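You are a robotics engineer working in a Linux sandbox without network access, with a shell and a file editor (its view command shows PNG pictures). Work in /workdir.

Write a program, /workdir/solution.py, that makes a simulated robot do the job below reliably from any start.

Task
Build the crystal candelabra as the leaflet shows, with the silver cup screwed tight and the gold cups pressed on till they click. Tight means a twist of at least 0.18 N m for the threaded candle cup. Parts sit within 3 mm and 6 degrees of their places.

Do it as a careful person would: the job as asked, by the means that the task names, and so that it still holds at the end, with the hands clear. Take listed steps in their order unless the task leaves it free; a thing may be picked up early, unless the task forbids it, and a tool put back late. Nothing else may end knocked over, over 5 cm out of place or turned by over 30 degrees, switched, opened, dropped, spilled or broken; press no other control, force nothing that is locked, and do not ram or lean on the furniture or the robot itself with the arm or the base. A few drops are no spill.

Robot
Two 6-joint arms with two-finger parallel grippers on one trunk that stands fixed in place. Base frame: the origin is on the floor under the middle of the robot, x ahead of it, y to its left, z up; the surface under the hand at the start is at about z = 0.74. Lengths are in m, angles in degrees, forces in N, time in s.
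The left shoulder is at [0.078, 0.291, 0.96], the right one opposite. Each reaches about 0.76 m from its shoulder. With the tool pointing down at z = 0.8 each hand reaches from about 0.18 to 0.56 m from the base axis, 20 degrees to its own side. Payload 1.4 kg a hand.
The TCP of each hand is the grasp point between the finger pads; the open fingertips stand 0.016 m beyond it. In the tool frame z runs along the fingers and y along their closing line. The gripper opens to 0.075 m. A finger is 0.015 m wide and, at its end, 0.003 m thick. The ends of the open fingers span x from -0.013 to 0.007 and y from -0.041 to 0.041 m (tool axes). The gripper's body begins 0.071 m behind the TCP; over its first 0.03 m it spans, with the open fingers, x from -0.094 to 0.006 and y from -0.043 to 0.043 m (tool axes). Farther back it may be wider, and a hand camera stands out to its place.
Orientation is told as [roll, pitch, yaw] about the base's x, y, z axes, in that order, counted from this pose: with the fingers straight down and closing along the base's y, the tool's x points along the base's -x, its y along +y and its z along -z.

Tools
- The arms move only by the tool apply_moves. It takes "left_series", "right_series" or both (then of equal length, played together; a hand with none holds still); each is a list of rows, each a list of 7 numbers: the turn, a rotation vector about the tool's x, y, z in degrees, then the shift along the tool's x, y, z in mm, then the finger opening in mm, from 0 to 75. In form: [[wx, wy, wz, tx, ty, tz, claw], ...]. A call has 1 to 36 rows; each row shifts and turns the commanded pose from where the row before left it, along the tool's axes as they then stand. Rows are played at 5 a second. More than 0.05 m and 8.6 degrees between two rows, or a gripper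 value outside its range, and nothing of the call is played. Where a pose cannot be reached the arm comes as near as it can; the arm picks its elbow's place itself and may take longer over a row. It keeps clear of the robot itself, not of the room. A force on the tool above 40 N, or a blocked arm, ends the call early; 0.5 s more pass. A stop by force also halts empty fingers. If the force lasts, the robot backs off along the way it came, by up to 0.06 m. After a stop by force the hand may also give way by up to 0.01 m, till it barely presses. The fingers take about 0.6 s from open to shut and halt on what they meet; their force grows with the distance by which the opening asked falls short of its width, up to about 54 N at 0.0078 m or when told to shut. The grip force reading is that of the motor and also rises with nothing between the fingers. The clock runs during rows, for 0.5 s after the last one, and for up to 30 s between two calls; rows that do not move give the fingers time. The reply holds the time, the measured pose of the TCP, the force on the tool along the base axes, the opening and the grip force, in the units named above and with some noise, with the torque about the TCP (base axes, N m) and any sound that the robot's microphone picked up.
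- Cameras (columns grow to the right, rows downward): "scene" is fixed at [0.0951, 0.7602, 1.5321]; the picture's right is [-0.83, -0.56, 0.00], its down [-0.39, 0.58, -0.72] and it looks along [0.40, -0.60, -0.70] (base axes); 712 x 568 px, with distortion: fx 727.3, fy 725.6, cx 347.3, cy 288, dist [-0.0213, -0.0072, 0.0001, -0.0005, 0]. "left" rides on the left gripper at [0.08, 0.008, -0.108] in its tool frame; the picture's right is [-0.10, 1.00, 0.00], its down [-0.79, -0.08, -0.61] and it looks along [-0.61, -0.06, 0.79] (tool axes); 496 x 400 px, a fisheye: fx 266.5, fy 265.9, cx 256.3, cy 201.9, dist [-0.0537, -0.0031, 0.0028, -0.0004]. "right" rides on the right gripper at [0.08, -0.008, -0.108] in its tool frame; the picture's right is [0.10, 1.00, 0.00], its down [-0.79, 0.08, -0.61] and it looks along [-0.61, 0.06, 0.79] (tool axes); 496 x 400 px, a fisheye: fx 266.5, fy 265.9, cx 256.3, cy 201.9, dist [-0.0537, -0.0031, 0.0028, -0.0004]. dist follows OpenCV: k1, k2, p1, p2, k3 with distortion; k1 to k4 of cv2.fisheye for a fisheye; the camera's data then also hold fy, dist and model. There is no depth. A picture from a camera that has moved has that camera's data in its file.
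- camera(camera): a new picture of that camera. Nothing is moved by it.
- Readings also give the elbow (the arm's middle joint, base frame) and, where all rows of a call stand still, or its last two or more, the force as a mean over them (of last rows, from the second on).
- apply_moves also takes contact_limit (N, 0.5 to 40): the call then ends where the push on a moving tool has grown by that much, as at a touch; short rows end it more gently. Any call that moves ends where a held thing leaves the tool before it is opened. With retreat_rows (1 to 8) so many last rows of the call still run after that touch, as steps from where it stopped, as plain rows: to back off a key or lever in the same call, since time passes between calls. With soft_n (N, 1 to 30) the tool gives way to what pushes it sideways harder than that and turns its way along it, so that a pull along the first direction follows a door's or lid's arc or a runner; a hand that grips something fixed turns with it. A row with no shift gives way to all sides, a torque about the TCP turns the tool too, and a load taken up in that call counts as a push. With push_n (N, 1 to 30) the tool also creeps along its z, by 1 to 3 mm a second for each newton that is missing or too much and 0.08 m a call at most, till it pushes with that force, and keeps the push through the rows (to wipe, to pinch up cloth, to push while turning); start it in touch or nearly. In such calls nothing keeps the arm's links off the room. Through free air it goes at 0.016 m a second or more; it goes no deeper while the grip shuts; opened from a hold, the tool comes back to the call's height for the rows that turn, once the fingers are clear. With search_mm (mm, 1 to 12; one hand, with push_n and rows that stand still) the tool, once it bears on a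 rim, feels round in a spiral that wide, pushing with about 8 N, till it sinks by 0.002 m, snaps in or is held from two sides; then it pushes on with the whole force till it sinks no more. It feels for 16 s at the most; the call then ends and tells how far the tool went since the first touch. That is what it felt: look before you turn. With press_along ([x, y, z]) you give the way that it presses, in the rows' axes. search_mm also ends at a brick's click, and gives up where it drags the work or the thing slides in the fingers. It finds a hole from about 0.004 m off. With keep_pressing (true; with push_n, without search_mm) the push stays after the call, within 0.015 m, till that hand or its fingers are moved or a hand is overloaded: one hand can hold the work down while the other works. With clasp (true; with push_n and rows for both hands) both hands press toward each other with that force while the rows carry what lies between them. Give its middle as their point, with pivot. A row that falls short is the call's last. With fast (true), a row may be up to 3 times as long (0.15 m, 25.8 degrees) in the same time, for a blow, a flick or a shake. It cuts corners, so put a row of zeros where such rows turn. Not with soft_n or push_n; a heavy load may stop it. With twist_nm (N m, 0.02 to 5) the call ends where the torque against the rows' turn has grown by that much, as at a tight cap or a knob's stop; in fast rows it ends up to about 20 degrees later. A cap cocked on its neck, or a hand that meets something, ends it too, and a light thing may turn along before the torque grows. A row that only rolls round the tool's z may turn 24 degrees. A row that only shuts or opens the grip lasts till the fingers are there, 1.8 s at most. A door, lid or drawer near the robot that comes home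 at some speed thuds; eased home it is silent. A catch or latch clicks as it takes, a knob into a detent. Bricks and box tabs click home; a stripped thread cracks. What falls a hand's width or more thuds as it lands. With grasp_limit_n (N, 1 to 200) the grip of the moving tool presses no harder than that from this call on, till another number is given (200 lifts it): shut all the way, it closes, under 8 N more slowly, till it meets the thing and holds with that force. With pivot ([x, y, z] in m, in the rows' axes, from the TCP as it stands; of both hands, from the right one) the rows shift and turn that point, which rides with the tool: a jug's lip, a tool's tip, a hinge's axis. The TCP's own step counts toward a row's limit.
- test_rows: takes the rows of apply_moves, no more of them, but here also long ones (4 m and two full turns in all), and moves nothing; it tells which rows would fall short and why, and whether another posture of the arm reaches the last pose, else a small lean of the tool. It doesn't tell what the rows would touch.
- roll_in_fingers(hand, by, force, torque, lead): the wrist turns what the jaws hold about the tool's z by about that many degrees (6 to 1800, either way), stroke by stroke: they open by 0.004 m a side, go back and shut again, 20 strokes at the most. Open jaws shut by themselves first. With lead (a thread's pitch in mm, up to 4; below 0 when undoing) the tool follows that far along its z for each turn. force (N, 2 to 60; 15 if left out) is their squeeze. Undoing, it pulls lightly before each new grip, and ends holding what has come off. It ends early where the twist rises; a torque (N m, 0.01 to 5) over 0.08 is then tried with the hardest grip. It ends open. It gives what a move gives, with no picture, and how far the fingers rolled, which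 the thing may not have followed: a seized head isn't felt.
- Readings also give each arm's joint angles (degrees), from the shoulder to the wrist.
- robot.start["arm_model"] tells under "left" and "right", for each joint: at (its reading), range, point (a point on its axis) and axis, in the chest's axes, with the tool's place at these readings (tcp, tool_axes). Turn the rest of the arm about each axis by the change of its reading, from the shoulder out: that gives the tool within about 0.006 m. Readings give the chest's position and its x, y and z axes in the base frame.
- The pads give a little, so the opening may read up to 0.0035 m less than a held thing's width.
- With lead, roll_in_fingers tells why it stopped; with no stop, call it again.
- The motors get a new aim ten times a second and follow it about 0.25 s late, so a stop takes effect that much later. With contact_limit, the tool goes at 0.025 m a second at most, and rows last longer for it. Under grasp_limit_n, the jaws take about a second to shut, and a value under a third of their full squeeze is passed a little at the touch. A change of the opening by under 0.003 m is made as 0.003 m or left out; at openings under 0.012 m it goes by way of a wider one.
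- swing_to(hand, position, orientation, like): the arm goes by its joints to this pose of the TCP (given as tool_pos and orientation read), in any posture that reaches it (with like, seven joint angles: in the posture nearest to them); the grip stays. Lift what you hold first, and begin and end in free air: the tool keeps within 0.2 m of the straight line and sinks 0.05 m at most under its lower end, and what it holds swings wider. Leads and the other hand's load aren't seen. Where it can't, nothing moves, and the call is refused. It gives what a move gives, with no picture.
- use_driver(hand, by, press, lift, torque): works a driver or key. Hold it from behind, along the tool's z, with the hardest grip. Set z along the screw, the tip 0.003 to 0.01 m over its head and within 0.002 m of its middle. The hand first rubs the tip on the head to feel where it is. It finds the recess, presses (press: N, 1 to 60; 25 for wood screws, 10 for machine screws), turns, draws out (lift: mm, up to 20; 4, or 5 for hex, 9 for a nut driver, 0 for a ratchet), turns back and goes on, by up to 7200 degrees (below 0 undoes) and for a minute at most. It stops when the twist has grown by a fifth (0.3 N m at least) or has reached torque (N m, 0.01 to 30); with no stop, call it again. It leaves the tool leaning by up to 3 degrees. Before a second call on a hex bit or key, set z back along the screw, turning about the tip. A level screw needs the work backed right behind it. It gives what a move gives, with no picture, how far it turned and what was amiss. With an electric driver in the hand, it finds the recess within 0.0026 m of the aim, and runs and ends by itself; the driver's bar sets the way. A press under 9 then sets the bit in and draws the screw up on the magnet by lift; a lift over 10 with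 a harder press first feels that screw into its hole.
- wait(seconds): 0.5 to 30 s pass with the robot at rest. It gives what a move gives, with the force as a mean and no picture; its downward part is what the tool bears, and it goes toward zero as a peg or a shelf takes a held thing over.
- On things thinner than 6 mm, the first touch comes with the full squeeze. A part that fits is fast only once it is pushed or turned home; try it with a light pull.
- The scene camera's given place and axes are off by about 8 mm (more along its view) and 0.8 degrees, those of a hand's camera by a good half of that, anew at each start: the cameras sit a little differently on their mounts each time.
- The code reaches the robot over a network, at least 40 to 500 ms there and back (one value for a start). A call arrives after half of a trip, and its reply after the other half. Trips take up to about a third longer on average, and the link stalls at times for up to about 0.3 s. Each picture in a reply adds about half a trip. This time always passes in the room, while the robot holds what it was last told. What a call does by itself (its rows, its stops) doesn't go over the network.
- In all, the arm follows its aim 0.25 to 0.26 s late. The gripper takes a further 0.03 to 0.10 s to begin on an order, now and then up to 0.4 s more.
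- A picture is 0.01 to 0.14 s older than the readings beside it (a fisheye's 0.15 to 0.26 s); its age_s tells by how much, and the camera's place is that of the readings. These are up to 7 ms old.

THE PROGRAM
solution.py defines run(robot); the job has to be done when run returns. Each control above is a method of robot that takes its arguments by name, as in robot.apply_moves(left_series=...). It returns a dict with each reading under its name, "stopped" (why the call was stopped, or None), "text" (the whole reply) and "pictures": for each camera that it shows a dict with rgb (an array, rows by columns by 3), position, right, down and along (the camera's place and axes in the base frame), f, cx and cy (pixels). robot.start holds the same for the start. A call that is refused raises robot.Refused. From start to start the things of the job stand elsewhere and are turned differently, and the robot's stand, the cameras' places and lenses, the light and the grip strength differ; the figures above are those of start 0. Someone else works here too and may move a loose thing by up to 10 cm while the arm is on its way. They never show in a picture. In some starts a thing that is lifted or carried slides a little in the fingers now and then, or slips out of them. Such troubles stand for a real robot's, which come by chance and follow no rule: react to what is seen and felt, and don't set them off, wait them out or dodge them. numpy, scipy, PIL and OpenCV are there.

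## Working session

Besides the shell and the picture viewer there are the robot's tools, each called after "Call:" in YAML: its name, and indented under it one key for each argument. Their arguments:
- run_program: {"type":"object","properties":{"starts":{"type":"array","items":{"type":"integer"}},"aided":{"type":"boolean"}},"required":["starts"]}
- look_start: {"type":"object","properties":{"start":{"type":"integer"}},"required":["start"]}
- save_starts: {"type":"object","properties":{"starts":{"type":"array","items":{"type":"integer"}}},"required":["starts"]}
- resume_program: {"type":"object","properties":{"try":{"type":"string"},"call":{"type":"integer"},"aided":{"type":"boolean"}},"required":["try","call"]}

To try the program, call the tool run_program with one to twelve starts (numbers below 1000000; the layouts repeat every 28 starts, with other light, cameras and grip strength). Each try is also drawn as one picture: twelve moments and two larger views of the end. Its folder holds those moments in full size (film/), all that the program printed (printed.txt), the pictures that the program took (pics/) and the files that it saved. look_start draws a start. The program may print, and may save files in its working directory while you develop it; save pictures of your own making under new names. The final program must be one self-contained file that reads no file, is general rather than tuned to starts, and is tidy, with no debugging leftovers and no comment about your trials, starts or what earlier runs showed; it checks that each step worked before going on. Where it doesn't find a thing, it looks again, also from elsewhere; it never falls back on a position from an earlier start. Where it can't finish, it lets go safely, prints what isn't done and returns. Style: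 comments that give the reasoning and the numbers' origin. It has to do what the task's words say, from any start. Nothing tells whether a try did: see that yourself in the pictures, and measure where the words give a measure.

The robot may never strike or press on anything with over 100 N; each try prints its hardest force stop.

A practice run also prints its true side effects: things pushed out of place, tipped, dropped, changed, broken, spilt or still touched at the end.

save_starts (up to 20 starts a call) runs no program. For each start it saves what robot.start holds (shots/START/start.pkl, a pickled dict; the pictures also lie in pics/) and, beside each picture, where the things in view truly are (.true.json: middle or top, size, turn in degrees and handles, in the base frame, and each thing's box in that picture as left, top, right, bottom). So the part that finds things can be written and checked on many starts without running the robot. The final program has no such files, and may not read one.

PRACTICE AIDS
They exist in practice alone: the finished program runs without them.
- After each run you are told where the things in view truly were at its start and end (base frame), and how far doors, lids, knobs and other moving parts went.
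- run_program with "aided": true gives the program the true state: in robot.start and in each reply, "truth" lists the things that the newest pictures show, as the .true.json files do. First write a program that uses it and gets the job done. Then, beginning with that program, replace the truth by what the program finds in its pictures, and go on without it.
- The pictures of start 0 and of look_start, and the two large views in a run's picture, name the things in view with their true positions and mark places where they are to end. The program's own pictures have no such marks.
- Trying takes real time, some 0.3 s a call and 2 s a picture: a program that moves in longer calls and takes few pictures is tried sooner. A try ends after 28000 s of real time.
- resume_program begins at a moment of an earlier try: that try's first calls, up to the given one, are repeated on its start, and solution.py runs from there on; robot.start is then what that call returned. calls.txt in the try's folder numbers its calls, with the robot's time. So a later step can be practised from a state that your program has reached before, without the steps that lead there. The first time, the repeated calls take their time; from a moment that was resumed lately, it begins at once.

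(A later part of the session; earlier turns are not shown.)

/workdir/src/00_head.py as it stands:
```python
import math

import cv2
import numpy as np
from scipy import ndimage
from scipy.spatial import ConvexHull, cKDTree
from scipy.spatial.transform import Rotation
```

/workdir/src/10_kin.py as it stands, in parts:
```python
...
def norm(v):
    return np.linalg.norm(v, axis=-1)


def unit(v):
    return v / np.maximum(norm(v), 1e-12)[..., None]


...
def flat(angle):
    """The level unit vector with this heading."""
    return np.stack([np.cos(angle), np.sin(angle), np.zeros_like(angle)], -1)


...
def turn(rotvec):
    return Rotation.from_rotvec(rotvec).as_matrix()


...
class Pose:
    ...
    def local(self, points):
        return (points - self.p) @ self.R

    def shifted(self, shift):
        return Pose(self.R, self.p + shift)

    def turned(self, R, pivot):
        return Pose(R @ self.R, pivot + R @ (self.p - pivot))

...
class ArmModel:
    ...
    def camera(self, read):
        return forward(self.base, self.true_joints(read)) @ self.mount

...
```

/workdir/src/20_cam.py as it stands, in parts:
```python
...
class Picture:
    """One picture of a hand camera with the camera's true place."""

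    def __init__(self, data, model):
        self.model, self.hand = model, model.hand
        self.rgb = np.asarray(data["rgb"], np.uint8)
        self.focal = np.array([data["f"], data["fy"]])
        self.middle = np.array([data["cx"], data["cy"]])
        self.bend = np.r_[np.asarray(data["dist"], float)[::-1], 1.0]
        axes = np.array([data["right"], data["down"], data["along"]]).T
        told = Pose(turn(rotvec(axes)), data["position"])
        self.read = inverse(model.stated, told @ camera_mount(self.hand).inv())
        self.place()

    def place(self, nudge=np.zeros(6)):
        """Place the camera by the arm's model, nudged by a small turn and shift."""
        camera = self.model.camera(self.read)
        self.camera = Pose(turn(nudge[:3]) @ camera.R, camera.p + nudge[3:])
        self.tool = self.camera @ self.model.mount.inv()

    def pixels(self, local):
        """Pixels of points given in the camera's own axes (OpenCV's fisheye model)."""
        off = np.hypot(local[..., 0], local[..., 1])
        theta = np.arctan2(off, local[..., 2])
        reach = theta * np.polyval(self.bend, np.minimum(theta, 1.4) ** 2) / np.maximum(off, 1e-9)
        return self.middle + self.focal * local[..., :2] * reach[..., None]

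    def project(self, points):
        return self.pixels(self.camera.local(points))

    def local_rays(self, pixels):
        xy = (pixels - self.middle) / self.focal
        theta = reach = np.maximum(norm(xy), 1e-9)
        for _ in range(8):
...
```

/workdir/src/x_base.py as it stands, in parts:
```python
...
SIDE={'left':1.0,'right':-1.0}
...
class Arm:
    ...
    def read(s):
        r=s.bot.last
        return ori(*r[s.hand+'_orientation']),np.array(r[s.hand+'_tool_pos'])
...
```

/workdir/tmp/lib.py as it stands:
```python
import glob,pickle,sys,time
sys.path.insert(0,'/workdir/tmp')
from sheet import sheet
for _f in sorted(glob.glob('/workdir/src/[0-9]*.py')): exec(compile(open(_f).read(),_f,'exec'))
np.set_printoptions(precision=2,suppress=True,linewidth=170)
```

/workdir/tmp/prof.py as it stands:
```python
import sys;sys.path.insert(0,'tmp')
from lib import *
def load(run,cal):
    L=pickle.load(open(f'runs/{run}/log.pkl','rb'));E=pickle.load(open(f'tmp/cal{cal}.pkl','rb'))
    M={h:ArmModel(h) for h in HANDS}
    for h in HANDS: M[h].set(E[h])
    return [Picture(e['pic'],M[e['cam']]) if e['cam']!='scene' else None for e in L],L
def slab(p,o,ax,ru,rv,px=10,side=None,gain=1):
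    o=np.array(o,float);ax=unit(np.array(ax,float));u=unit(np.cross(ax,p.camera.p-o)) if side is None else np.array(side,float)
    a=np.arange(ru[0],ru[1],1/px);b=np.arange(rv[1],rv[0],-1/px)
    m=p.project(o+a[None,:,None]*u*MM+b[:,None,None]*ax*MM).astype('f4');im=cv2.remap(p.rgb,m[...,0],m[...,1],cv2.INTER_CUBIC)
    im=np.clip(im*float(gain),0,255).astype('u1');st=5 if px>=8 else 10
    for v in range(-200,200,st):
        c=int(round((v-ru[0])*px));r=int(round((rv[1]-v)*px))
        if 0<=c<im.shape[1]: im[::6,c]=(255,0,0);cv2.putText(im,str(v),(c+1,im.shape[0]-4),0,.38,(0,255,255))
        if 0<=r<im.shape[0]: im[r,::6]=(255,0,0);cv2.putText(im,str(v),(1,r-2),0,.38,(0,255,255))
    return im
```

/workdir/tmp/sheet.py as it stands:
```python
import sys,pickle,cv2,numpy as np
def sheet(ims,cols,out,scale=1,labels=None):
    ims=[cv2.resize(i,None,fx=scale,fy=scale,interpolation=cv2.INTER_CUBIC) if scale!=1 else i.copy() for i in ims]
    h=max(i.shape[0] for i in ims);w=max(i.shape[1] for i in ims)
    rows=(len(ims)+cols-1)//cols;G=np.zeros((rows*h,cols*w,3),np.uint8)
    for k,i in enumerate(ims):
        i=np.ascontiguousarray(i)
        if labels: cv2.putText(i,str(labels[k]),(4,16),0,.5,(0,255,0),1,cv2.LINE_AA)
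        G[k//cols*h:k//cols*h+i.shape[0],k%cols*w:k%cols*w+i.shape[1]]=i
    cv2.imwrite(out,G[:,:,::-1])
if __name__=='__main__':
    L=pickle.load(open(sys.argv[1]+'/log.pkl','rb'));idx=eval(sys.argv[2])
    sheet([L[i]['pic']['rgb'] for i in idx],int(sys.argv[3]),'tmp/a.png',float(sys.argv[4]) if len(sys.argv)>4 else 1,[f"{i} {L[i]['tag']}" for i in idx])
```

View /workdir/tmp/a.png

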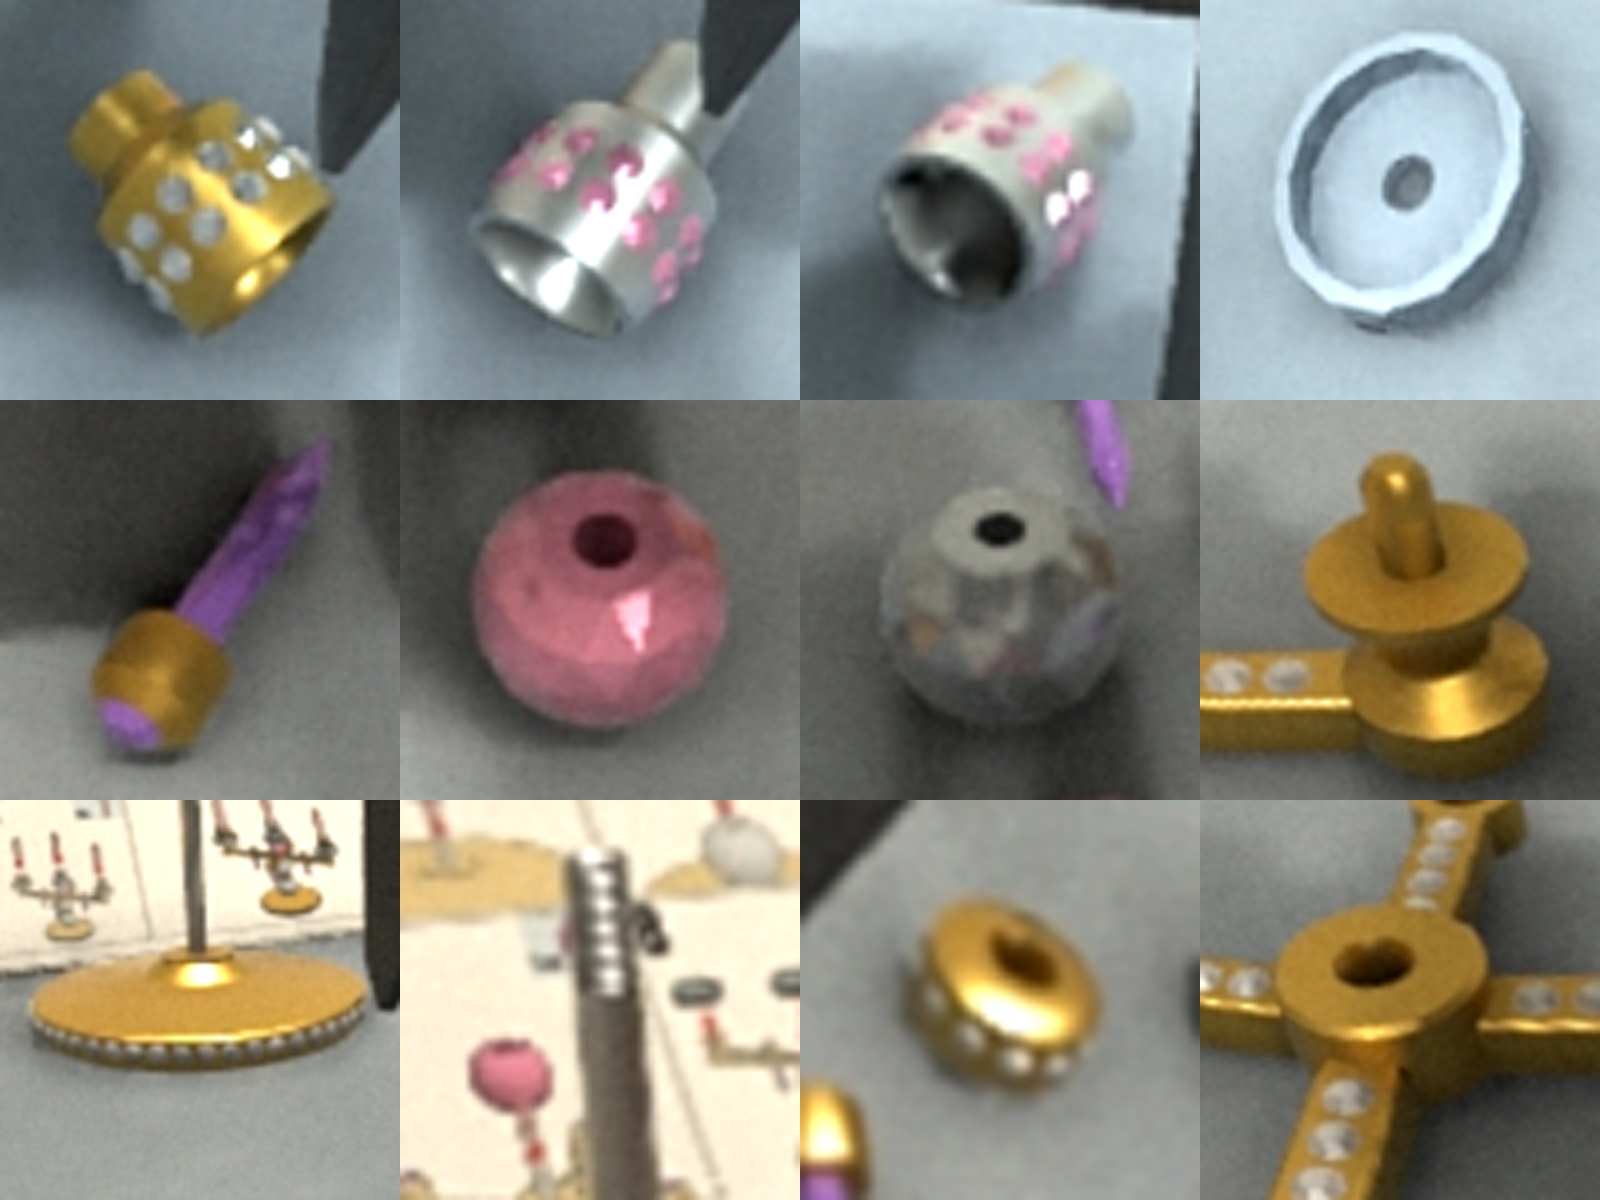

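```bash
cd /workdir && git init -q 2>/dev/null; cat > src/30_shapes.py <<'EOF'

# ======================================================================================
# Shapes. One description serves to keep clear of a thing (signed distance, surface dots)
# and to find it in a picture (the edges that it shows from a given eye).
# ======================================================================================

def spaced(length, step):
    """Evenly spread shares of a length, about a step apart."""
    count = max(1, int(math.ceil(length / step)))
    return (np.arange(count) + 0.5) / count


class Lathe:
    """A turned solid: its section as (radius, height) corners in mm, anticlockwise."""

    CELL, BORDER = 0.2 * MM, 12 * MM

    def __init__(self, section, at=(0, 0, 0)):
        self.at, self.corners = np.array(at) * MM, np.array(section, float) * MM
        self.sides = np.roll(self.corners, -1, 0) - self.corners
        self.normals = unit(self.sides[:, ::-1] * [1, -1])
        self.outer = 2 * self.corners[:, 0] + self.sides[:, 0] > 0  # the axis itself is no surface
        self.low = np.array([0, self.corners[:, 1].min() - self.BORDER])
        self.high = self.corners.max(0) + self.BORDER
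        self.table = None
        self.creases = self.rings()

    def around(self, rz, angle):
        return flat(angle) * rz[..., :1] + UP * rz[..., 1:]

    def rings(self):
        """Points on the corner circles: place, tangent, the two faces' normals, length."""
        counts = np.where(self.corners[:, 0] > 0, np.clip(self.corners[:, 0] * 3200, 20, 90), 0).astype(int)
        k = np.repeat(np.arange(len(counts)), counts)
        angle = np.concatenate([spaced(n, 1) for n in counts if n]) * 2 * math.pi
        return (self.at + self.around(self.corners[k], angle), flat(angle + math.pi / 2),
                self.around(self.normals[k - 1], angle), self.around(self.normals[k], angle),
                2 * math.pi * self.corners[k, 0] / counts[k])

    def flanks(self, eye):
        """Points on the straight lines along which the cones turn away from the eye."""
        eye = eye - self.at
        with np.errstate(divide="ignore", invalid="ignore"):
            cos = (((self.corners - [0, eye[2]]) * self.normals).sum(1) / (self.normals[:, 0] * norm(eye[:2])))
        sides = np.nonzero(self.outer & (np.abs(cos) < 1))[0]
        shares = [spaced(norm(self.sides[k]), 2 * MM) for k in sides] * 2
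        counts = np.array([len(s) for s in shares], int)
        k = np.repeat(np.r_[sides, sides], counts)
        angle = math.atan2(eye[1], eye[0]) + np.arccos(cos[k]) * np.repeat([1] * len(sides) + [-1] * len(sides), counts)
        rz = self.corners[k] + self.sides[k] * np.concatenate(shares + [[]])[:, None]
        return (self.at + self.around(rz, angle), self.around(unit(self.sides[k]), angle),
                self.around(self.normals[k], angle), norm(self.sides[k]) / np.repeat(counts, counts))

    def distance(self, points):
        if self.table is None:
            rz = np.stack(np.meshgrid(*[np.arange(a, b + self.CELL, self.CELL) for a, b in zip(self.low, self.high)],
                                      indexing="ij"), -1)
            gap, inside = np.full(rz.shape[:2], 1.0), np.zeros(rz.shape[:2], bool)
            for corner, side in zip(self.corners[self.outer], self.sides[self.outer]):
                off = rz - corner
                gap = np.minimum(gap, norm(off - np.clip(off @ side / (side @ side), 0, 1)[..., None] * side))
                if side[1]:
                    share = (off[..., 1] + 1e-8) / side[1]
                    inside ^= (share >= 0) & (share < 1) & (off[..., 0] < share * side[0])
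            self.table = np.where(inside, -gap, gap)
        points = points - self.at
        r, z = np.hypot(points[..., 0], points[..., 1]), points[..., 2]
        near_r, near_z = np.minimum(r, self.high[0]), np.clip(z, self.low[1], self.high[1])
        gap = self.table[(near_r / self.CELL + 0.5).astype(int), ((near_z - self.low[1]) / self.CELL + 0.5).astype(int)]
        return gap + 0.7 * np.hypot(r - near_r, z - near_z)

    def dots(self, step):
        rz = np.concatenate([corner + side * (spaced(norm(side), step)[:, None] - 0.5 / math.ceil(norm(side) / step))
                             for corner, side in zip(self.corners[self.outer], self.sides[self.outer])]
                            + [self.corners[~self.outer]])
        return self.at + np.concatenate([self.around(p, 2 * math.pi * spaced(p[0] * 8, step)) for p in rz])


class Convex:
    """The hull of some corners (mm)."""

    def __init__(self, corners):
        self.corners = np.array(corners, float) * MM
        hull = ConvexHull(self.corners)
        self.faces, self.planes = hull.simplices, np.unique(hull.equations.round(6), axis=0)
        rows = []
        for i, neighbours in enumerate(hull.neighbors):
            for corner, k in enumerate(neighbours):
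                one, two = hull.equations[[i, k], :3]
                if i < k and one @ two < 0.9999:
                    a, b = self.corners[np.delete(self.faces[i], corner)]
                    shares = spaced(norm(b - a), 2.5 * MM)
                    rows += [(a + (b - a) * s, unit(b - a), one, two, norm(b - a) / len(shares)) for s in shares]
        self.creases = [np.array(column) for column in zip(*rows)]

    @staticmethod
    def box(x, y, z):
        return Convex([(a, b, c) for a in x for b in y for c in z])

    def flanks(self, eye):
        return np.zeros((0, 3)), np.zeros((0, 3)), np.zeros((0, 3)), np.zeros(0)

    def distance(self, points):
        return (points @ self.planes[:, :3].T + self.planes[:, 3]).max(-1)

    def dots(self, step):
        dots = [self.corners]
        for a, b, c in self.corners[self.faces]:
            u, v = np.meshgrid(*[np.linspace(0, 1, int(norm(side) / step * 2) + 2) for side in (b - a, c - a)])
            dots.append(a + u[u + v <= 1, None] * (b - a) + v[u + v <= 1, None] * (c - a))
        return np.concatenate(dots)


def thin_out(points, step):
    return points[np.sort(np.unique(np.round(points / step).astype(int), axis=0, return_index=True)[1])]


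class Shape:
    """A union of solids."""

    def __init__(self, name, solids, step=3.0):
        self.name, self.solids = name, solids
        dots = np.concatenate([solid.dots(step * MM) for solid in solids])
        self.hull = dots[ConvexHull(dots).vertices]
        self.dots = thin_out(np.r_[self.hull, dots], 0.8 * step * MM)
        self.middle = (dots.min(0) + dots.max(0)) / 2
        self.radius = norm(dots - self.middle).max()
        self.creases = [np.concatenate(column) for column in zip(*[solid.creases for solid in solids])]

    def distance(self, points):
        return np.minimum.reduce([solid.distance(points) for solid in self.solids])

    def edges(self, eye):
        """Outlines and sharp creases that face the eye: points, tangents, outward normals, weights."""
        points, tangents, one, two, length = self.creases
        front = ((eye - points) * one).sum(1) > 0, ((eye - points) * two).sum(1) > 0
        outline = front[0] != front[1]
        keep = outline | (front[0] & front[1] & ((one * two).sum(1) < 0.75))
        found = [(points[keep], tangents[keep], unit(one + two)[keep], (length * np.where(outline, 1, 0.6))[keep])]
        return [np.concatenate(column) for column in zip(*found, *[solid.flanks(eye) for solid in self.solids])]


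class Body:
    """A shape at a pose."""

    def __init__(self, shape, pose):
        self.shape, self.pose = shape, pose

    @property
    def middle(self):
        return self.pose @ self.shape.middle

    def dots(self):
        return self.pose @ self.shape.dots

    def distance(self, points):
        return self.shape.distance(self.pose.local(points))


def hidden(points, eye, bodies):
    """Which points a body or the table hides from the eye (by marching along each line of sight)."""
    way, far = unit(eye - points), norm(eye - points)
    blocked = points[:, 2] < TABLE - 2 * MM
    for body in bodies:
        along = ((body.middle - points) * way).sum(1)
        half = np.sqrt(np.maximum(body.shape.radius**2 - norm(body.middle - points) ** 2 + along**2, 0))
        gone, end = np.maximum(along - half, 0), np.minimum(along + half, far - 15 * MM)
        live = np.nonzero(~blocked & (gone < end))[0]
        start, heading = body.pose.local(points), way @ body.pose.R
        while len(live):
            gap = body.shape.distance(start[live] + heading[live] * gone[live, None])
            blocked[live[gap < 0]] = True
            gone[live] += np.maximum(gap, 1 * MM + 0.02 * gone[live])
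            live = live[(gap >= 0) & (gone[live] < end[live])]
    return blocked

EOF
cat > src/32_parts.py <<'EOF'

# The kit's parts, each upright as in the leaflet with its lowest point at the origin. The sections
# (mm) are fitted to close-up pictures of the parts, good to about 0.3 mm.

def bead(radius, height, bore):
    """A ball with flat ends and a bore."""
    rise = np.linspace(-1, 1, 9) * math.asin(height / 2 / radius)
    return [(bore, 0), *zip(radius * np.cos(rise), height / 2 + radius * np.sin(rise)), (bore, height)]


FOOT = Shape("foot", [Lathe([(0, 0), (65, 0), (65, 8), (60, 11), (20, 17), (13, 22), (13, 24), (0, 24)]),
                      Lathe([(0, 20), (3.5, 20), (3.5, 157), (3, 158), (3, 170), (0, 170)])], 4)
LARGE_BALL = Shape("large ball", [Lathe(bead(20.5, 34, 4.5))])
SMALL_BALL = Shape("small ball", [Lathe(bead(17.5, 30, 4.5))])
RING = Shape("spacer ring", [Lathe([(4.5, 0), (9, 0), (12, 2), (13.3, 5), (13.3, 9), (12, 12), (9, 14), (4.5, 14)])])
DISH = Shape("drip dish", [Lathe([(5.2, 0), (24, 0), (26.8, 4), (26.8, 12), (23.5, 12), (23, 3), (5.2, 3)])])
DROP = Shape("drop", [Lathe([(0, 0), (4.2, 9), (4.2, 42), (7, 42), (8, 45), (8, 53), (6, 56), (4, 56), (2.5, 59), (0, 59)])], 2)
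GOLD_CUP = Shape("gold cup", [Lathe([(4, 0), (7.5, 0), (7.5, 10), (14, 13), (14, 34), (12.5, 34), (11, 15), (0, 15), (0, 12), (4, 12)])])
SILVER_CUP = Shape("silver cup", [Lathe([(3, 0), (7.5, 0), (7.5, 17), (14, 20), (14, 41), (12.5, 41), (11, 22), (0, 22), (0, 14), (3, 14)])])
CANDLE = Shape("candle", [Lathe([(0, 0), (10.3, 0), (10.3, 85), (9, 90), (2, 92), (3, 97), (0, 106)])])
POST = [(0, 0), (13, 0), (13, 10), (6.5, 15), (6.5, 20), (13, 25), (13, 27), (3.7, 27), (3.7, 39), (2.2, 41.4), (0, 42)]
POSTS = np.array([(120, 0, 0), (-120, 0, 0)])
EYES = np.array([(60, 0, 0), (-60, 0, 0), (0, 60, 0), (0, -60, 0)])
CROSS_ARM = Shape("cross arm", [
    Lathe([(5, 0), (14, 0), (14, 12), (5, 12)]), *[Lathe(POST, at) for at in POSTS],
    *[Lathe([(6, 0), (10.5, 0), (10.5, 10), (6, 10)], at) for at in EYES],
    *[Convex.box((s * a, s * b), (-5.5, 5.5), (0, 10)) for s in (1, -1) for a, b in ((11, 53), (67, 110))],
    *[Convex.box((-5.5, 5.5), (s * 11, s * 53), (0, 10)) for s in (1, -1)]])

# The gripper in the tool frame (mm), carved from pictures that each hand took of the other. A finger
# is given with its pad at y = 0, as rows of height, back edge, front edge and thickness.
FINGER_ROWS = ((16, -2, 7, 3), (12, -6, 7, 3.8), (0, -17.5, 7.3, 6.5), (-20, -40, 8, 15), (-40, -64, 8.5, 24),
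               (-55, -90, 9, 29))
FINGERS = [Shape("finger", [Convex([(x, s * y, z) for z, back, front, thick in (a, b) for x in (back, front)
                                    for y in (0, thick)]) for a, b in (FINGER_ROWS[:3:2], FINGER_ROWS[2::3])], 4)
           for s in (1, -1)]
PALM = Shape("palm", [Convex.box((-95, 9), (-46, 46), (-86, -56)),
                      Lathe([(0, -205), (31, -205), (31, -84), (0, -84)], (-44, 0, 0))], 8)
CAMERA = {hand: Shape("camera", [Convex.box((74, 101), np.array([-13, 13]) + 8 * side, (-134, -107)),
                                 Convex.box((-15, 76), np.array([-5, 5]) + 8 * side, (-126, -114))], 6)
          for hand, side in SIDE.items()}


def gripper(hand, tool, gap):
    """The bodies of a hand at a tool pose, fingers first."""
    fingers = [Body(shape, tool.shifted(tool.R[..., 1] * s * gap / 2)) for shape, s in zip(FINGERS, (1, -1))]
    return fingers + [Body(PALM, tool), Body(CAMERA[hand], tool)]

EOF
cat > src/40_fit.py <<'EOF'

# ======================================================================================
# Fitting shapes to the edges in pictures
# ======================================================================================

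def sample(image, pixels, mode=cv2.INTER_LINEAR):
    """The image's values at any array of pixels; zero outside."""
    spots = np.ascontiguousarray(pixels, np.float32).reshape(-1, 2)
    padded = np.zeros((-(-len(spots) // 1024) * 1024 + 1024, 2), np.float32)
    padded[:len(spots)] = spots
    values = cv2.remap(image, padded.reshape(-1, 1024, 2), None, mode)
    return values.reshape((-1,) + image.shape[2:])[:len(spots)].reshape(pixels.shape[:-1] + image.shape[2:])


class EdgeMap:
    """A picture's colour gradients, and from them how strongly an edge of each direction shows."""

    # Brightness and two colour differences. Those count more, since shadows leave them alone.
    CHANNELS = np.array([[0.33, 0.34, 0.33], [0.8, -0.8, 0], [0.4, 0.4, -0.8]], np.float32)

    def __init__(self, rgb):
        image = cv2.GaussianBlur(rgb.astype(np.float32) @ self.CHANNELS.T, (0, 0), 0.6)
        self.dx, self.dy = (cv2.Scharr(image, cv2.CV_32F, *d) / 32 for d in ((1, 0), (0, 1)))
        xx, yy, xy = ((a * b).sum(2) for a, b in ((self.dx, self.dx), (self.dy, self.dy), (self.dx, self.dy)))
        self.grain = math.sqrt(np.percentile((xx + yy)[100:300, 100:400], 30)) + 0.2
        usual = cv2.GaussianBlur(xx + yy, (0, 0), 1.5) + (2.5 * self.grain) ** 2
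        # Doubled-angle form: against a curve's doubled normal it gives about 1 on an edge along the
        # curve, -1 on one across it, and nothing on average in clutter.
        field = np.stack([xx - yy, 2 * xy], -1) / usual[..., None]
        self.fields = {0: field / np.maximum(norm(field), 1)[..., None]}

    def agreement(self, pixels, normals, blur=0):
        if blur not in self.fields:
            self.fields[blur] = cv2.GaussianBlur(self.fields[0], (0, 0), blur) * math.hypot(1, blur)
        field, x, y = sample(self.fields[blur], pixels), normals[..., 0], normals[..., 1]
        return field[..., 0] * (x * x - y * y) + field[..., 1] * 2 * x * y

    def peaks(self, pixels, normals, reach):
        """Edges met along each normal: their offsets (pixels) and their strengths (0 to 1, 0 for none)."""
        steps = np.arange(-reach - 0.5, reach + 0.6, 0.5)
        spots = pixels[:, None] + normals[:, None] * steps[:, None]
        dx, dy = sample(self.dx, spots, cv2.INTER_CUBIC), sample(self.dy, spots, cv2.INTER_CUBIC)
        x, y = normals[:, 0, None, None], normals[:, 1, None, None]
        across, along = norm(dx * x + dy * y), norm(dy * x - dx * y)
        before, here, after = across[:, :-2], across[:, 1:-1], across[:, 2:]
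        offset = steps[1:-1] + 0.25 * (after - before) / np.maximum(2 * here - before - after, 1e-6)
        clear = np.maximum(here**2 - 3 * along[:, 1:-1] ** 2, 0)
        strength = clear / (here**2 + (3 * self.grain) ** 2) * np.sqrt(here / (across.max(1)[:, None] + 1e-6))
        peak = (here > before) & (here >= after)
        return np.where(peak, offset, 0), strength * peak


def freedom(shift, tilt=0.0, spin=0.0, axes=np.eye(3)):
    """How far a pose may be off (one sigma), as columns of turn and shift, in the given axes."""
    sizes = np.r_[tilt, tilt, spin, np.broadcast_to(shift, 3)]
    return (np.kron(np.eye(2), axes) * sizes)[:, sizes > 0]


class Guess:
    """Bodies that move as one, and the freedom that they have about a pivot."""

    def __init__(self, bodies, free, pivot=None):
        self.bodies, self.free = bodies, free
        self.pivot = bodies[0].middle if pivot is None else pivot
        self.start, self.state = [body.pose for body in bodies], np.zeros(free.shape[1])
        self.score = self.seen = 0.0

    def set(self, state):
        self.state, move = state, self.free @ state
        for body, pose in zip(self.bodies, self.start):
            body.pose = pose.turned(turn(move[:3]), self.pivot).shifted(move[3:])

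    @property
    def centre(self):
        return self.pivot + self.free[3:] @ self.state


def visible_edges(bodies, picture, others):
    """Edge points of the bodies that the picture shows: places, tangents and weights (pixels of edge)."""
    eye, found = picture.camera.p, []
    for body in bodies:
        points, tangents, normals, weights = body.shape.edges(body.pose.local(eye))
        found.append((body.pose @ points, tangents @ body.pose.R.T, normals @ body.pose.R.T, weights))
    points, tangents, normals, weights = [np.concatenate(column) for column in zip(*found)]
    keep = np.nonzero(sample(picture.free, picture.project(points), cv2.INTER_NEAREST))[0]
    keep = keep[~hidden(points[keep] + 0.4 * MM * normals[keep], eye, list(bodies) + others + picture.others)]
    points, tangents = points[keep], tangents[keep]
    shown = norm(np.cross(tangents, unit(points - eye))) * picture.focal[0] / norm(points - eye)
    return points, tangents, weights[keep] * shown


def edge_normals(picture, points, tangents):
    pixels = picture.project(points)
    return pixels, unit(picture.project(points + 1e-4 * tangents) - pixels)[..., ::-1] * [1, -1]


def search(guess, pictures, others, states, blur):
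    """Move the guess to the best of these states."""
    moves = (states - guess.state) @ guess.free.T
    R, total, centre = turn(moves[:, :3]), np.zeros(len(states)), guess.centre
    for picture in pictures:
        points, tangents, weights = visible_edges(guess.bodies, picture, others)
        every = len(points) // 90 + 1
        points = centre + moves[:, None, 3:] + (points[::every] - centre) @ R.transpose(0, 2, 1)
        pixels, normals = edge_normals(picture, points, tangents[::every] @ R.transpose(0, 2, 1))
        total += picture.edges.agreement(pixels, normals, blur) @ weights[::every] * every
    guess.set(states[np.argmax(total - 2 * (states**2).sum(1))])


def fit(guesses, pictures, others=(), reach=4.0, play=1.0):
    """Draw the guesses onto the pictures' edges, from up to `reach` pixels away.

    Each camera may be off a little too, alike for all guesses, so their places relative to each
    other come out better than their own. Sets each guess's score (0 to 1) and pixels of edge seen.
    """
    ends = np.cumsum([0] + [len(g.state) for g in guesses] + [6] * len(pictures))
    blocks = [slice(a, b) for a, b in zip(ends, ends[1:])]
    loose, nudges = np.r_[[0.1 * DEG] * 3, [0.3 * MM] * 3] * play, np.zeros((len(pictures), 6))
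    tolerances = np.r_[np.geomspace(reach / 2, 0.6, 5), 0.6]
    for round_, tolerance in enumerate(tolerances):
        if round_ % 3 == 0:
            rest = [list(others) + [b for h in guesses if h is not g for b in h.bodies] for g in guesses]
            edges = [[visible_edges(g.bodies, p, r) for p in pictures] for g, r in zip(guesses, rest)]
            frames = [g.bodies[0].pose.inv() for g in guesses]
        now = np.concatenate([g.state for g in guesses] + [nudges.ravel()])
        H, b = np.eye(len(now)), -now
        for guess, block, frame, views in zip(guesses, blocks, frames, edges):
            moved, guess.score, guess.seen = guess.bodies[0].pose @ frame, 0.0, 1e-6
            for picture, own, nudge, (points, tangents, weights) in zip(pictures, blocks[len(guesses):], nudges * loose, views):
                if not len(points):
                    continue
                eye = picture.camera.p
                points, tangents = moved @ points, tangents @ moved.R.T
                shown = points + nudge[3:] + np.cross(nudge[:3], points - eye)
                pixels, normals = edge_normals(picture, shown, tangents)
                offsets, strengths = picture.edges.peaks(pixels, normals, max(2.0, round(2.5 * tolerance)))
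                pull = strengths * np.exp(-0.5 * (offsets / tolerance) ** 2)
                miss, sure = (pull * offsets).sum(1) / (pull.sum(1) + 1e-9), pull.max(1)
                slope = ((picture.project(shown[:, None] + 1e-5 * np.eye(3)) - pixels[:, None]) * normals[:, None]).sum(2) / 1e-5
                J = np.zeros((len(points), len(now)))
                J[:, block] = np.c_[np.cross(points - guess.centre, slope), slope] @ guess.free
                J[:, own] = np.c_[np.cross(points - eye, slope), slope] * loose
                # An edge's errors hang together over some 8 pixels of its length.
                weighted = J.T * (weights * sure / 8 / tolerance**2)
                H, b = H + weighted @ J, b + weighted @ miss
                guess.score, guess.seen = guess.score + weights @ sure, guess.seen + weights.sum()
            guess.score /= guess.seen
        spread = np.linalg.inv(H)
        now = now + 1.3 * spread @ b
        for guess, block in zip(guesses, blocks):
            guess.set(now[block])
            guess.spread = guess.free @ spread[block, block] @ guess.free.T
        nudges = now[ends[len(guesses)]:].reshape(-1, 6)
    return nudges * loose

EOF
python3 - <<'EOF'
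import re
s=open('/workdir/src/20_cam.py').read()
s=s.replace('''    def __init__(self, data, model):
        self.model, self.hand = model, model.hand
''','''    def __init__(self, data, model, gap, others=()):
        self.model, self.hand, self.others = model, model.hand, list(others)
''').replace('''        self.place()

    def place''','''        self.place()
        self.free = self.off_gripper(gap)

    @functools.cached_property
    def edges(self):
        return EdgeMap(self.rgb)

    def off_gripper(self, gap):
        """The pixels that show neither the hand's own gripper nor the black rim of the fisheye."""
        lit = cv2.blur(self.rgb.max(2), (3, 3)) > 14
        rows, columns = np.indices(lit.shape)
        centre = np.hypot(columns - self.middle[0], rows - self.middle[1]) < 0.9 * self.focal[0]
        free = cv2.erode((lit | centre).astype(np.uint8), np.ones((9, 9), np.uint8), borderValue=0)
        for body in gripper(self.hand, self.tool, gap)[:3]:
            for solid in body.shape.solids:
                outline = cv2.convexHull((self.project(body.pose @ solid.creases[0]) * 4).astype(np.int32))
                cv2.fillConvexPoly(free, outline, 0, shift=2)
                cv2.polylines(free, [outline], True, 0, 6, shift=2)
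        return free

    def place''')
open('/workdir/src/20_cam.py','w').write(s)
s=open('/workdir/src/00_head.py').read().replace('import math','import functools\nimport math')
open('/workdir/src/00_head.py','w').write(s)
s=open('/workdir/tmp/prof.py').read().replace("Picture(e['pic'],M[e['cam']])","Picture(e['pic'],M[e['cam']],e['read'][e['cam']+'_finger_gap'])")
open('/workdir/tmp/prof.py','w').write(s)
EOF
cat >> tmp/lib.py <<'EOF'
def overlay(p,bodies,others=(),size=400,zoom=None,centre=None,gain=1.3,draw=True):
    """crop round the bodies with their model edges"""
    c=p.project(bodies[0].middle if centre is None else centre)
    r=zoom or max(14,1.25*bodies[0].shape.radius*p.focal[0]/norm(bodies[0].middle-p.camera.p))
    k=size/(2*r);M=np.array([[-k,0,size/2+k*c[0]],[0,-k,size/2+k*c[1]]])
    im=cv2.warpAffine(np.clip(p.rgb*gain,0,255).astype('u1'),M,(size,size),flags=cv2.INTER_CUBIC)
    if draw:
        pts,t,w=visible_edges(bodies,p,list(others))
        for x in p.project(pts)@M[:,:2].T+M[:,2]: cv2.circle(im,(int(x[0]*8),int(x[1]*8)),8,(0,255,0),-1,cv2.LINE_AA,3)
    return im
EOF
cat > tmp/t.py <<'EOF'
t0=__import__('time').time()
from prof import *
print(time.time()-t0)
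P,L=load('004_start0',0)
ims=[]
for i in (1,7,13,19,20,21,22,23):
    p=P[i];im=np.clip(p.rgb*1.8,0,255).astype('u1');im[p.free==0,0]+=60;ims.append(im)
sheet(ims,4,'tmp/a.png')
for s in (FOOT,LARGE_BALL,DISH,DROP,CROSS_ARM,FINGERS[0],PALM): print(s.name,len(s.dots),len(s.hull),len(s.creases[0]))
EOF
python3 tmp/t.py
```

```text
0.4606659412384033
foot 2686 266 496
large ball 938 775 513
drip dish 1102 276 434
drop 601 178 172
cross arm 3934 82 1712
finger 1375 8 323
palm 1209 39 548
```

View /workdir/tmp/a.png

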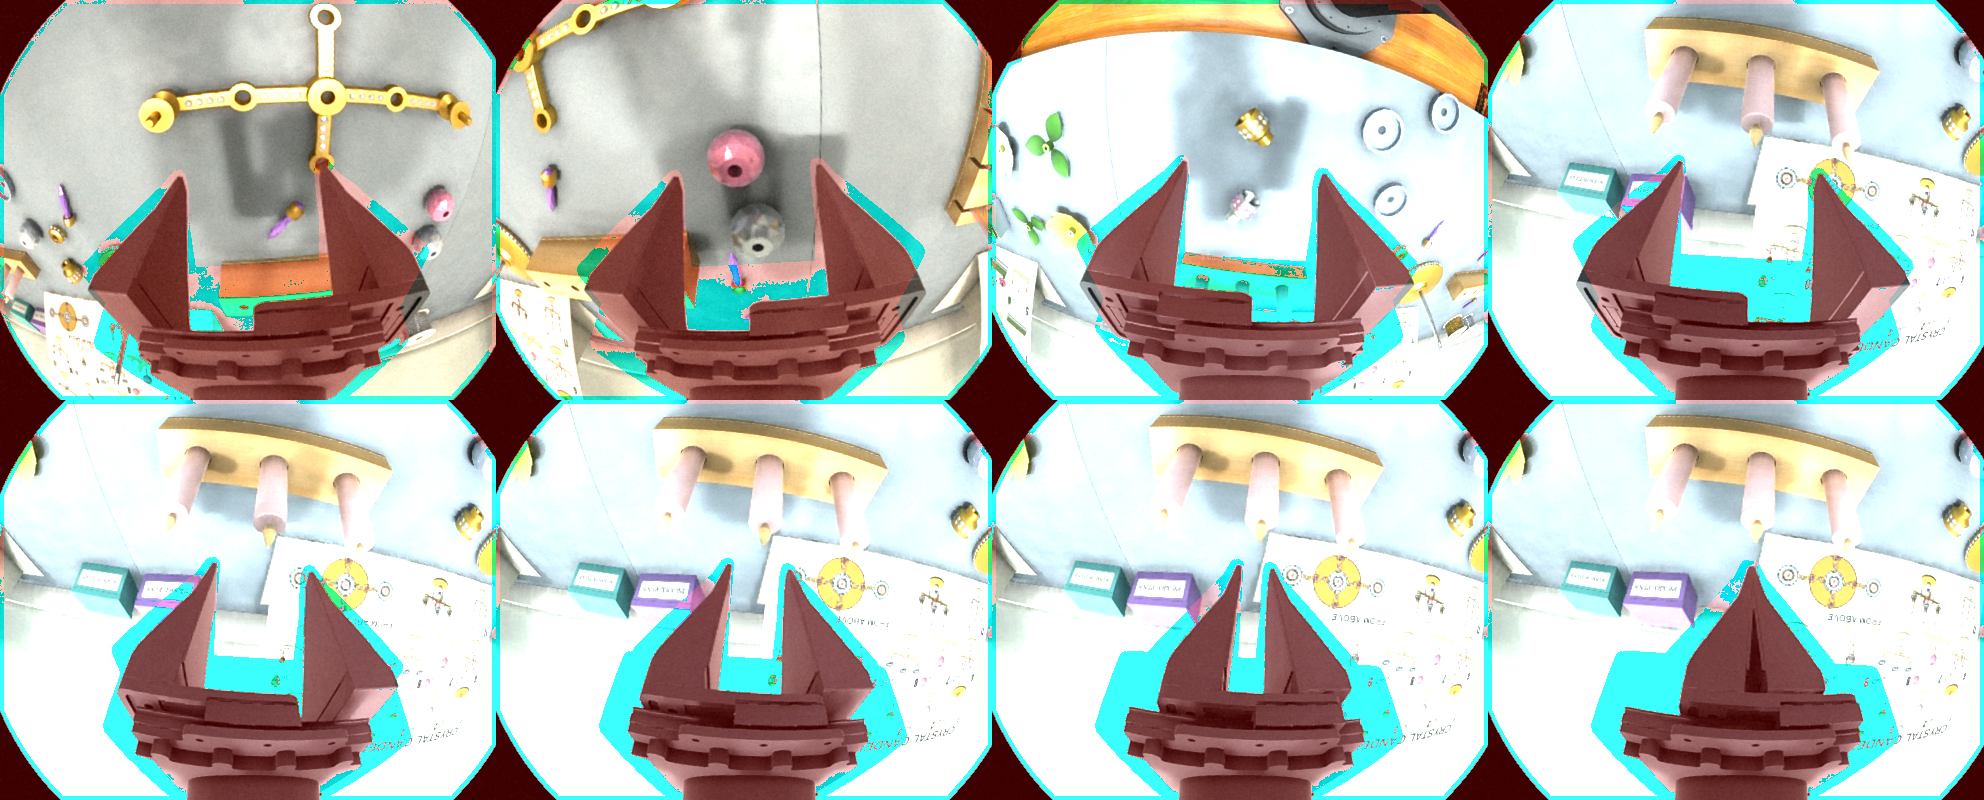

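```bash
cd /workdir && python3 tmp/sheet.py runs/006_start0 'range(0,24,2)' 4 && cat tmp/e4.py && cp tmp/a.png tmp/b.png
```

```text
def run(robot):
    b=Bot(robot);rng=np.random.default_rng(2);L,Rr=b.arm['left'],b.arm['right']
    LOC=np.array([[0,0,.0],[0,0,-.04],[.08,0,-.108],[-.08,0,-.08],[-.03,.05,-.07],[-.03,-.05,-.07],[-.044,0,-.13],[-.044,0,-.2],[-.08,0,-.2],[-.044,0,-.26]])
    def pts(h,q): R,p=fk(h,q);return p+LOC@R.T
    def safe(h,q,other):
        X=pts(h,q)
        if X[:,2].min()<.84 or X[:,0].max()>.64: return False
        if ((X[:,2]<.96)&(np.hypot(X[:,0]-.593,X[:,1]-.098)<.08)).any(): return False
        if ((X[:,2]<.9)&(X[:,0]>.5)).any(): return False
        return np.linalg.norm(X[:,None]-other[None],axis=2).min()>.10
    park=lambda h:b.arm[h].jmove(ori(0,-20,20*SIDE[h]),[.33,.5*SIDE[h],1.0])
    park('left')
    for o,p,g in [((0,-45,45),[.40,-.02,.95],75),((0,-85,50),[.42,0.,1.0],75),((70,-10,0),[.36,0.,.98],75),((0,-10,20),[.33,-.05,.96],75),((0,-80,0),[.5,-.1,1.05],75),((0,-45,45),[.40,-.02,.95],0),((0,-85,50),[.42,0.,1.0],0)]:
      for roll in ((0,80,-80) if g else (0,)):
        park('left');Rr.grip=g
        if Rr.jmove(ori(*o)@rz(rad(roll)),p) is None: continue
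        other=pts('right',Rr.q());mid=other[[0,2,3,6]].mean(0);q0=ik('left',L.R,L.p);seen=[]
        b.shot('scene','subj');b.shot('right','subj')
        for k in range(60000):
            q=rng.uniform(LO+.05,HI-.05);q[0]=rng.uniform(-1.4,.2)
            R,pp=fk('left',q);cam=pp+R@[.08,0,-.108];to=mid-cam;d=np.linalg.norm(to)
            if not .2<d<.3 or (R@[-.3,0,.954])@to/d<math.cos(rad(14)): continue
            if any(s@to/d>math.cos(rad(30)) for s in seen): continue
            if not all(safe('left',q0+(q-q0)*k/12,other) for k in range(1,13)): continue
            qp=ik('left',ori(0,-20,20),np.array([.33,.5,1.]))
            if not all(safe('left',qp+(q-qp)*k/12,other) for k in range(1,13)): continue
            seen.append(to/d);L.jmove(R,pp);b.shot('left','hand');q0=q
            if len(seen)==3: break
    b.save()
```

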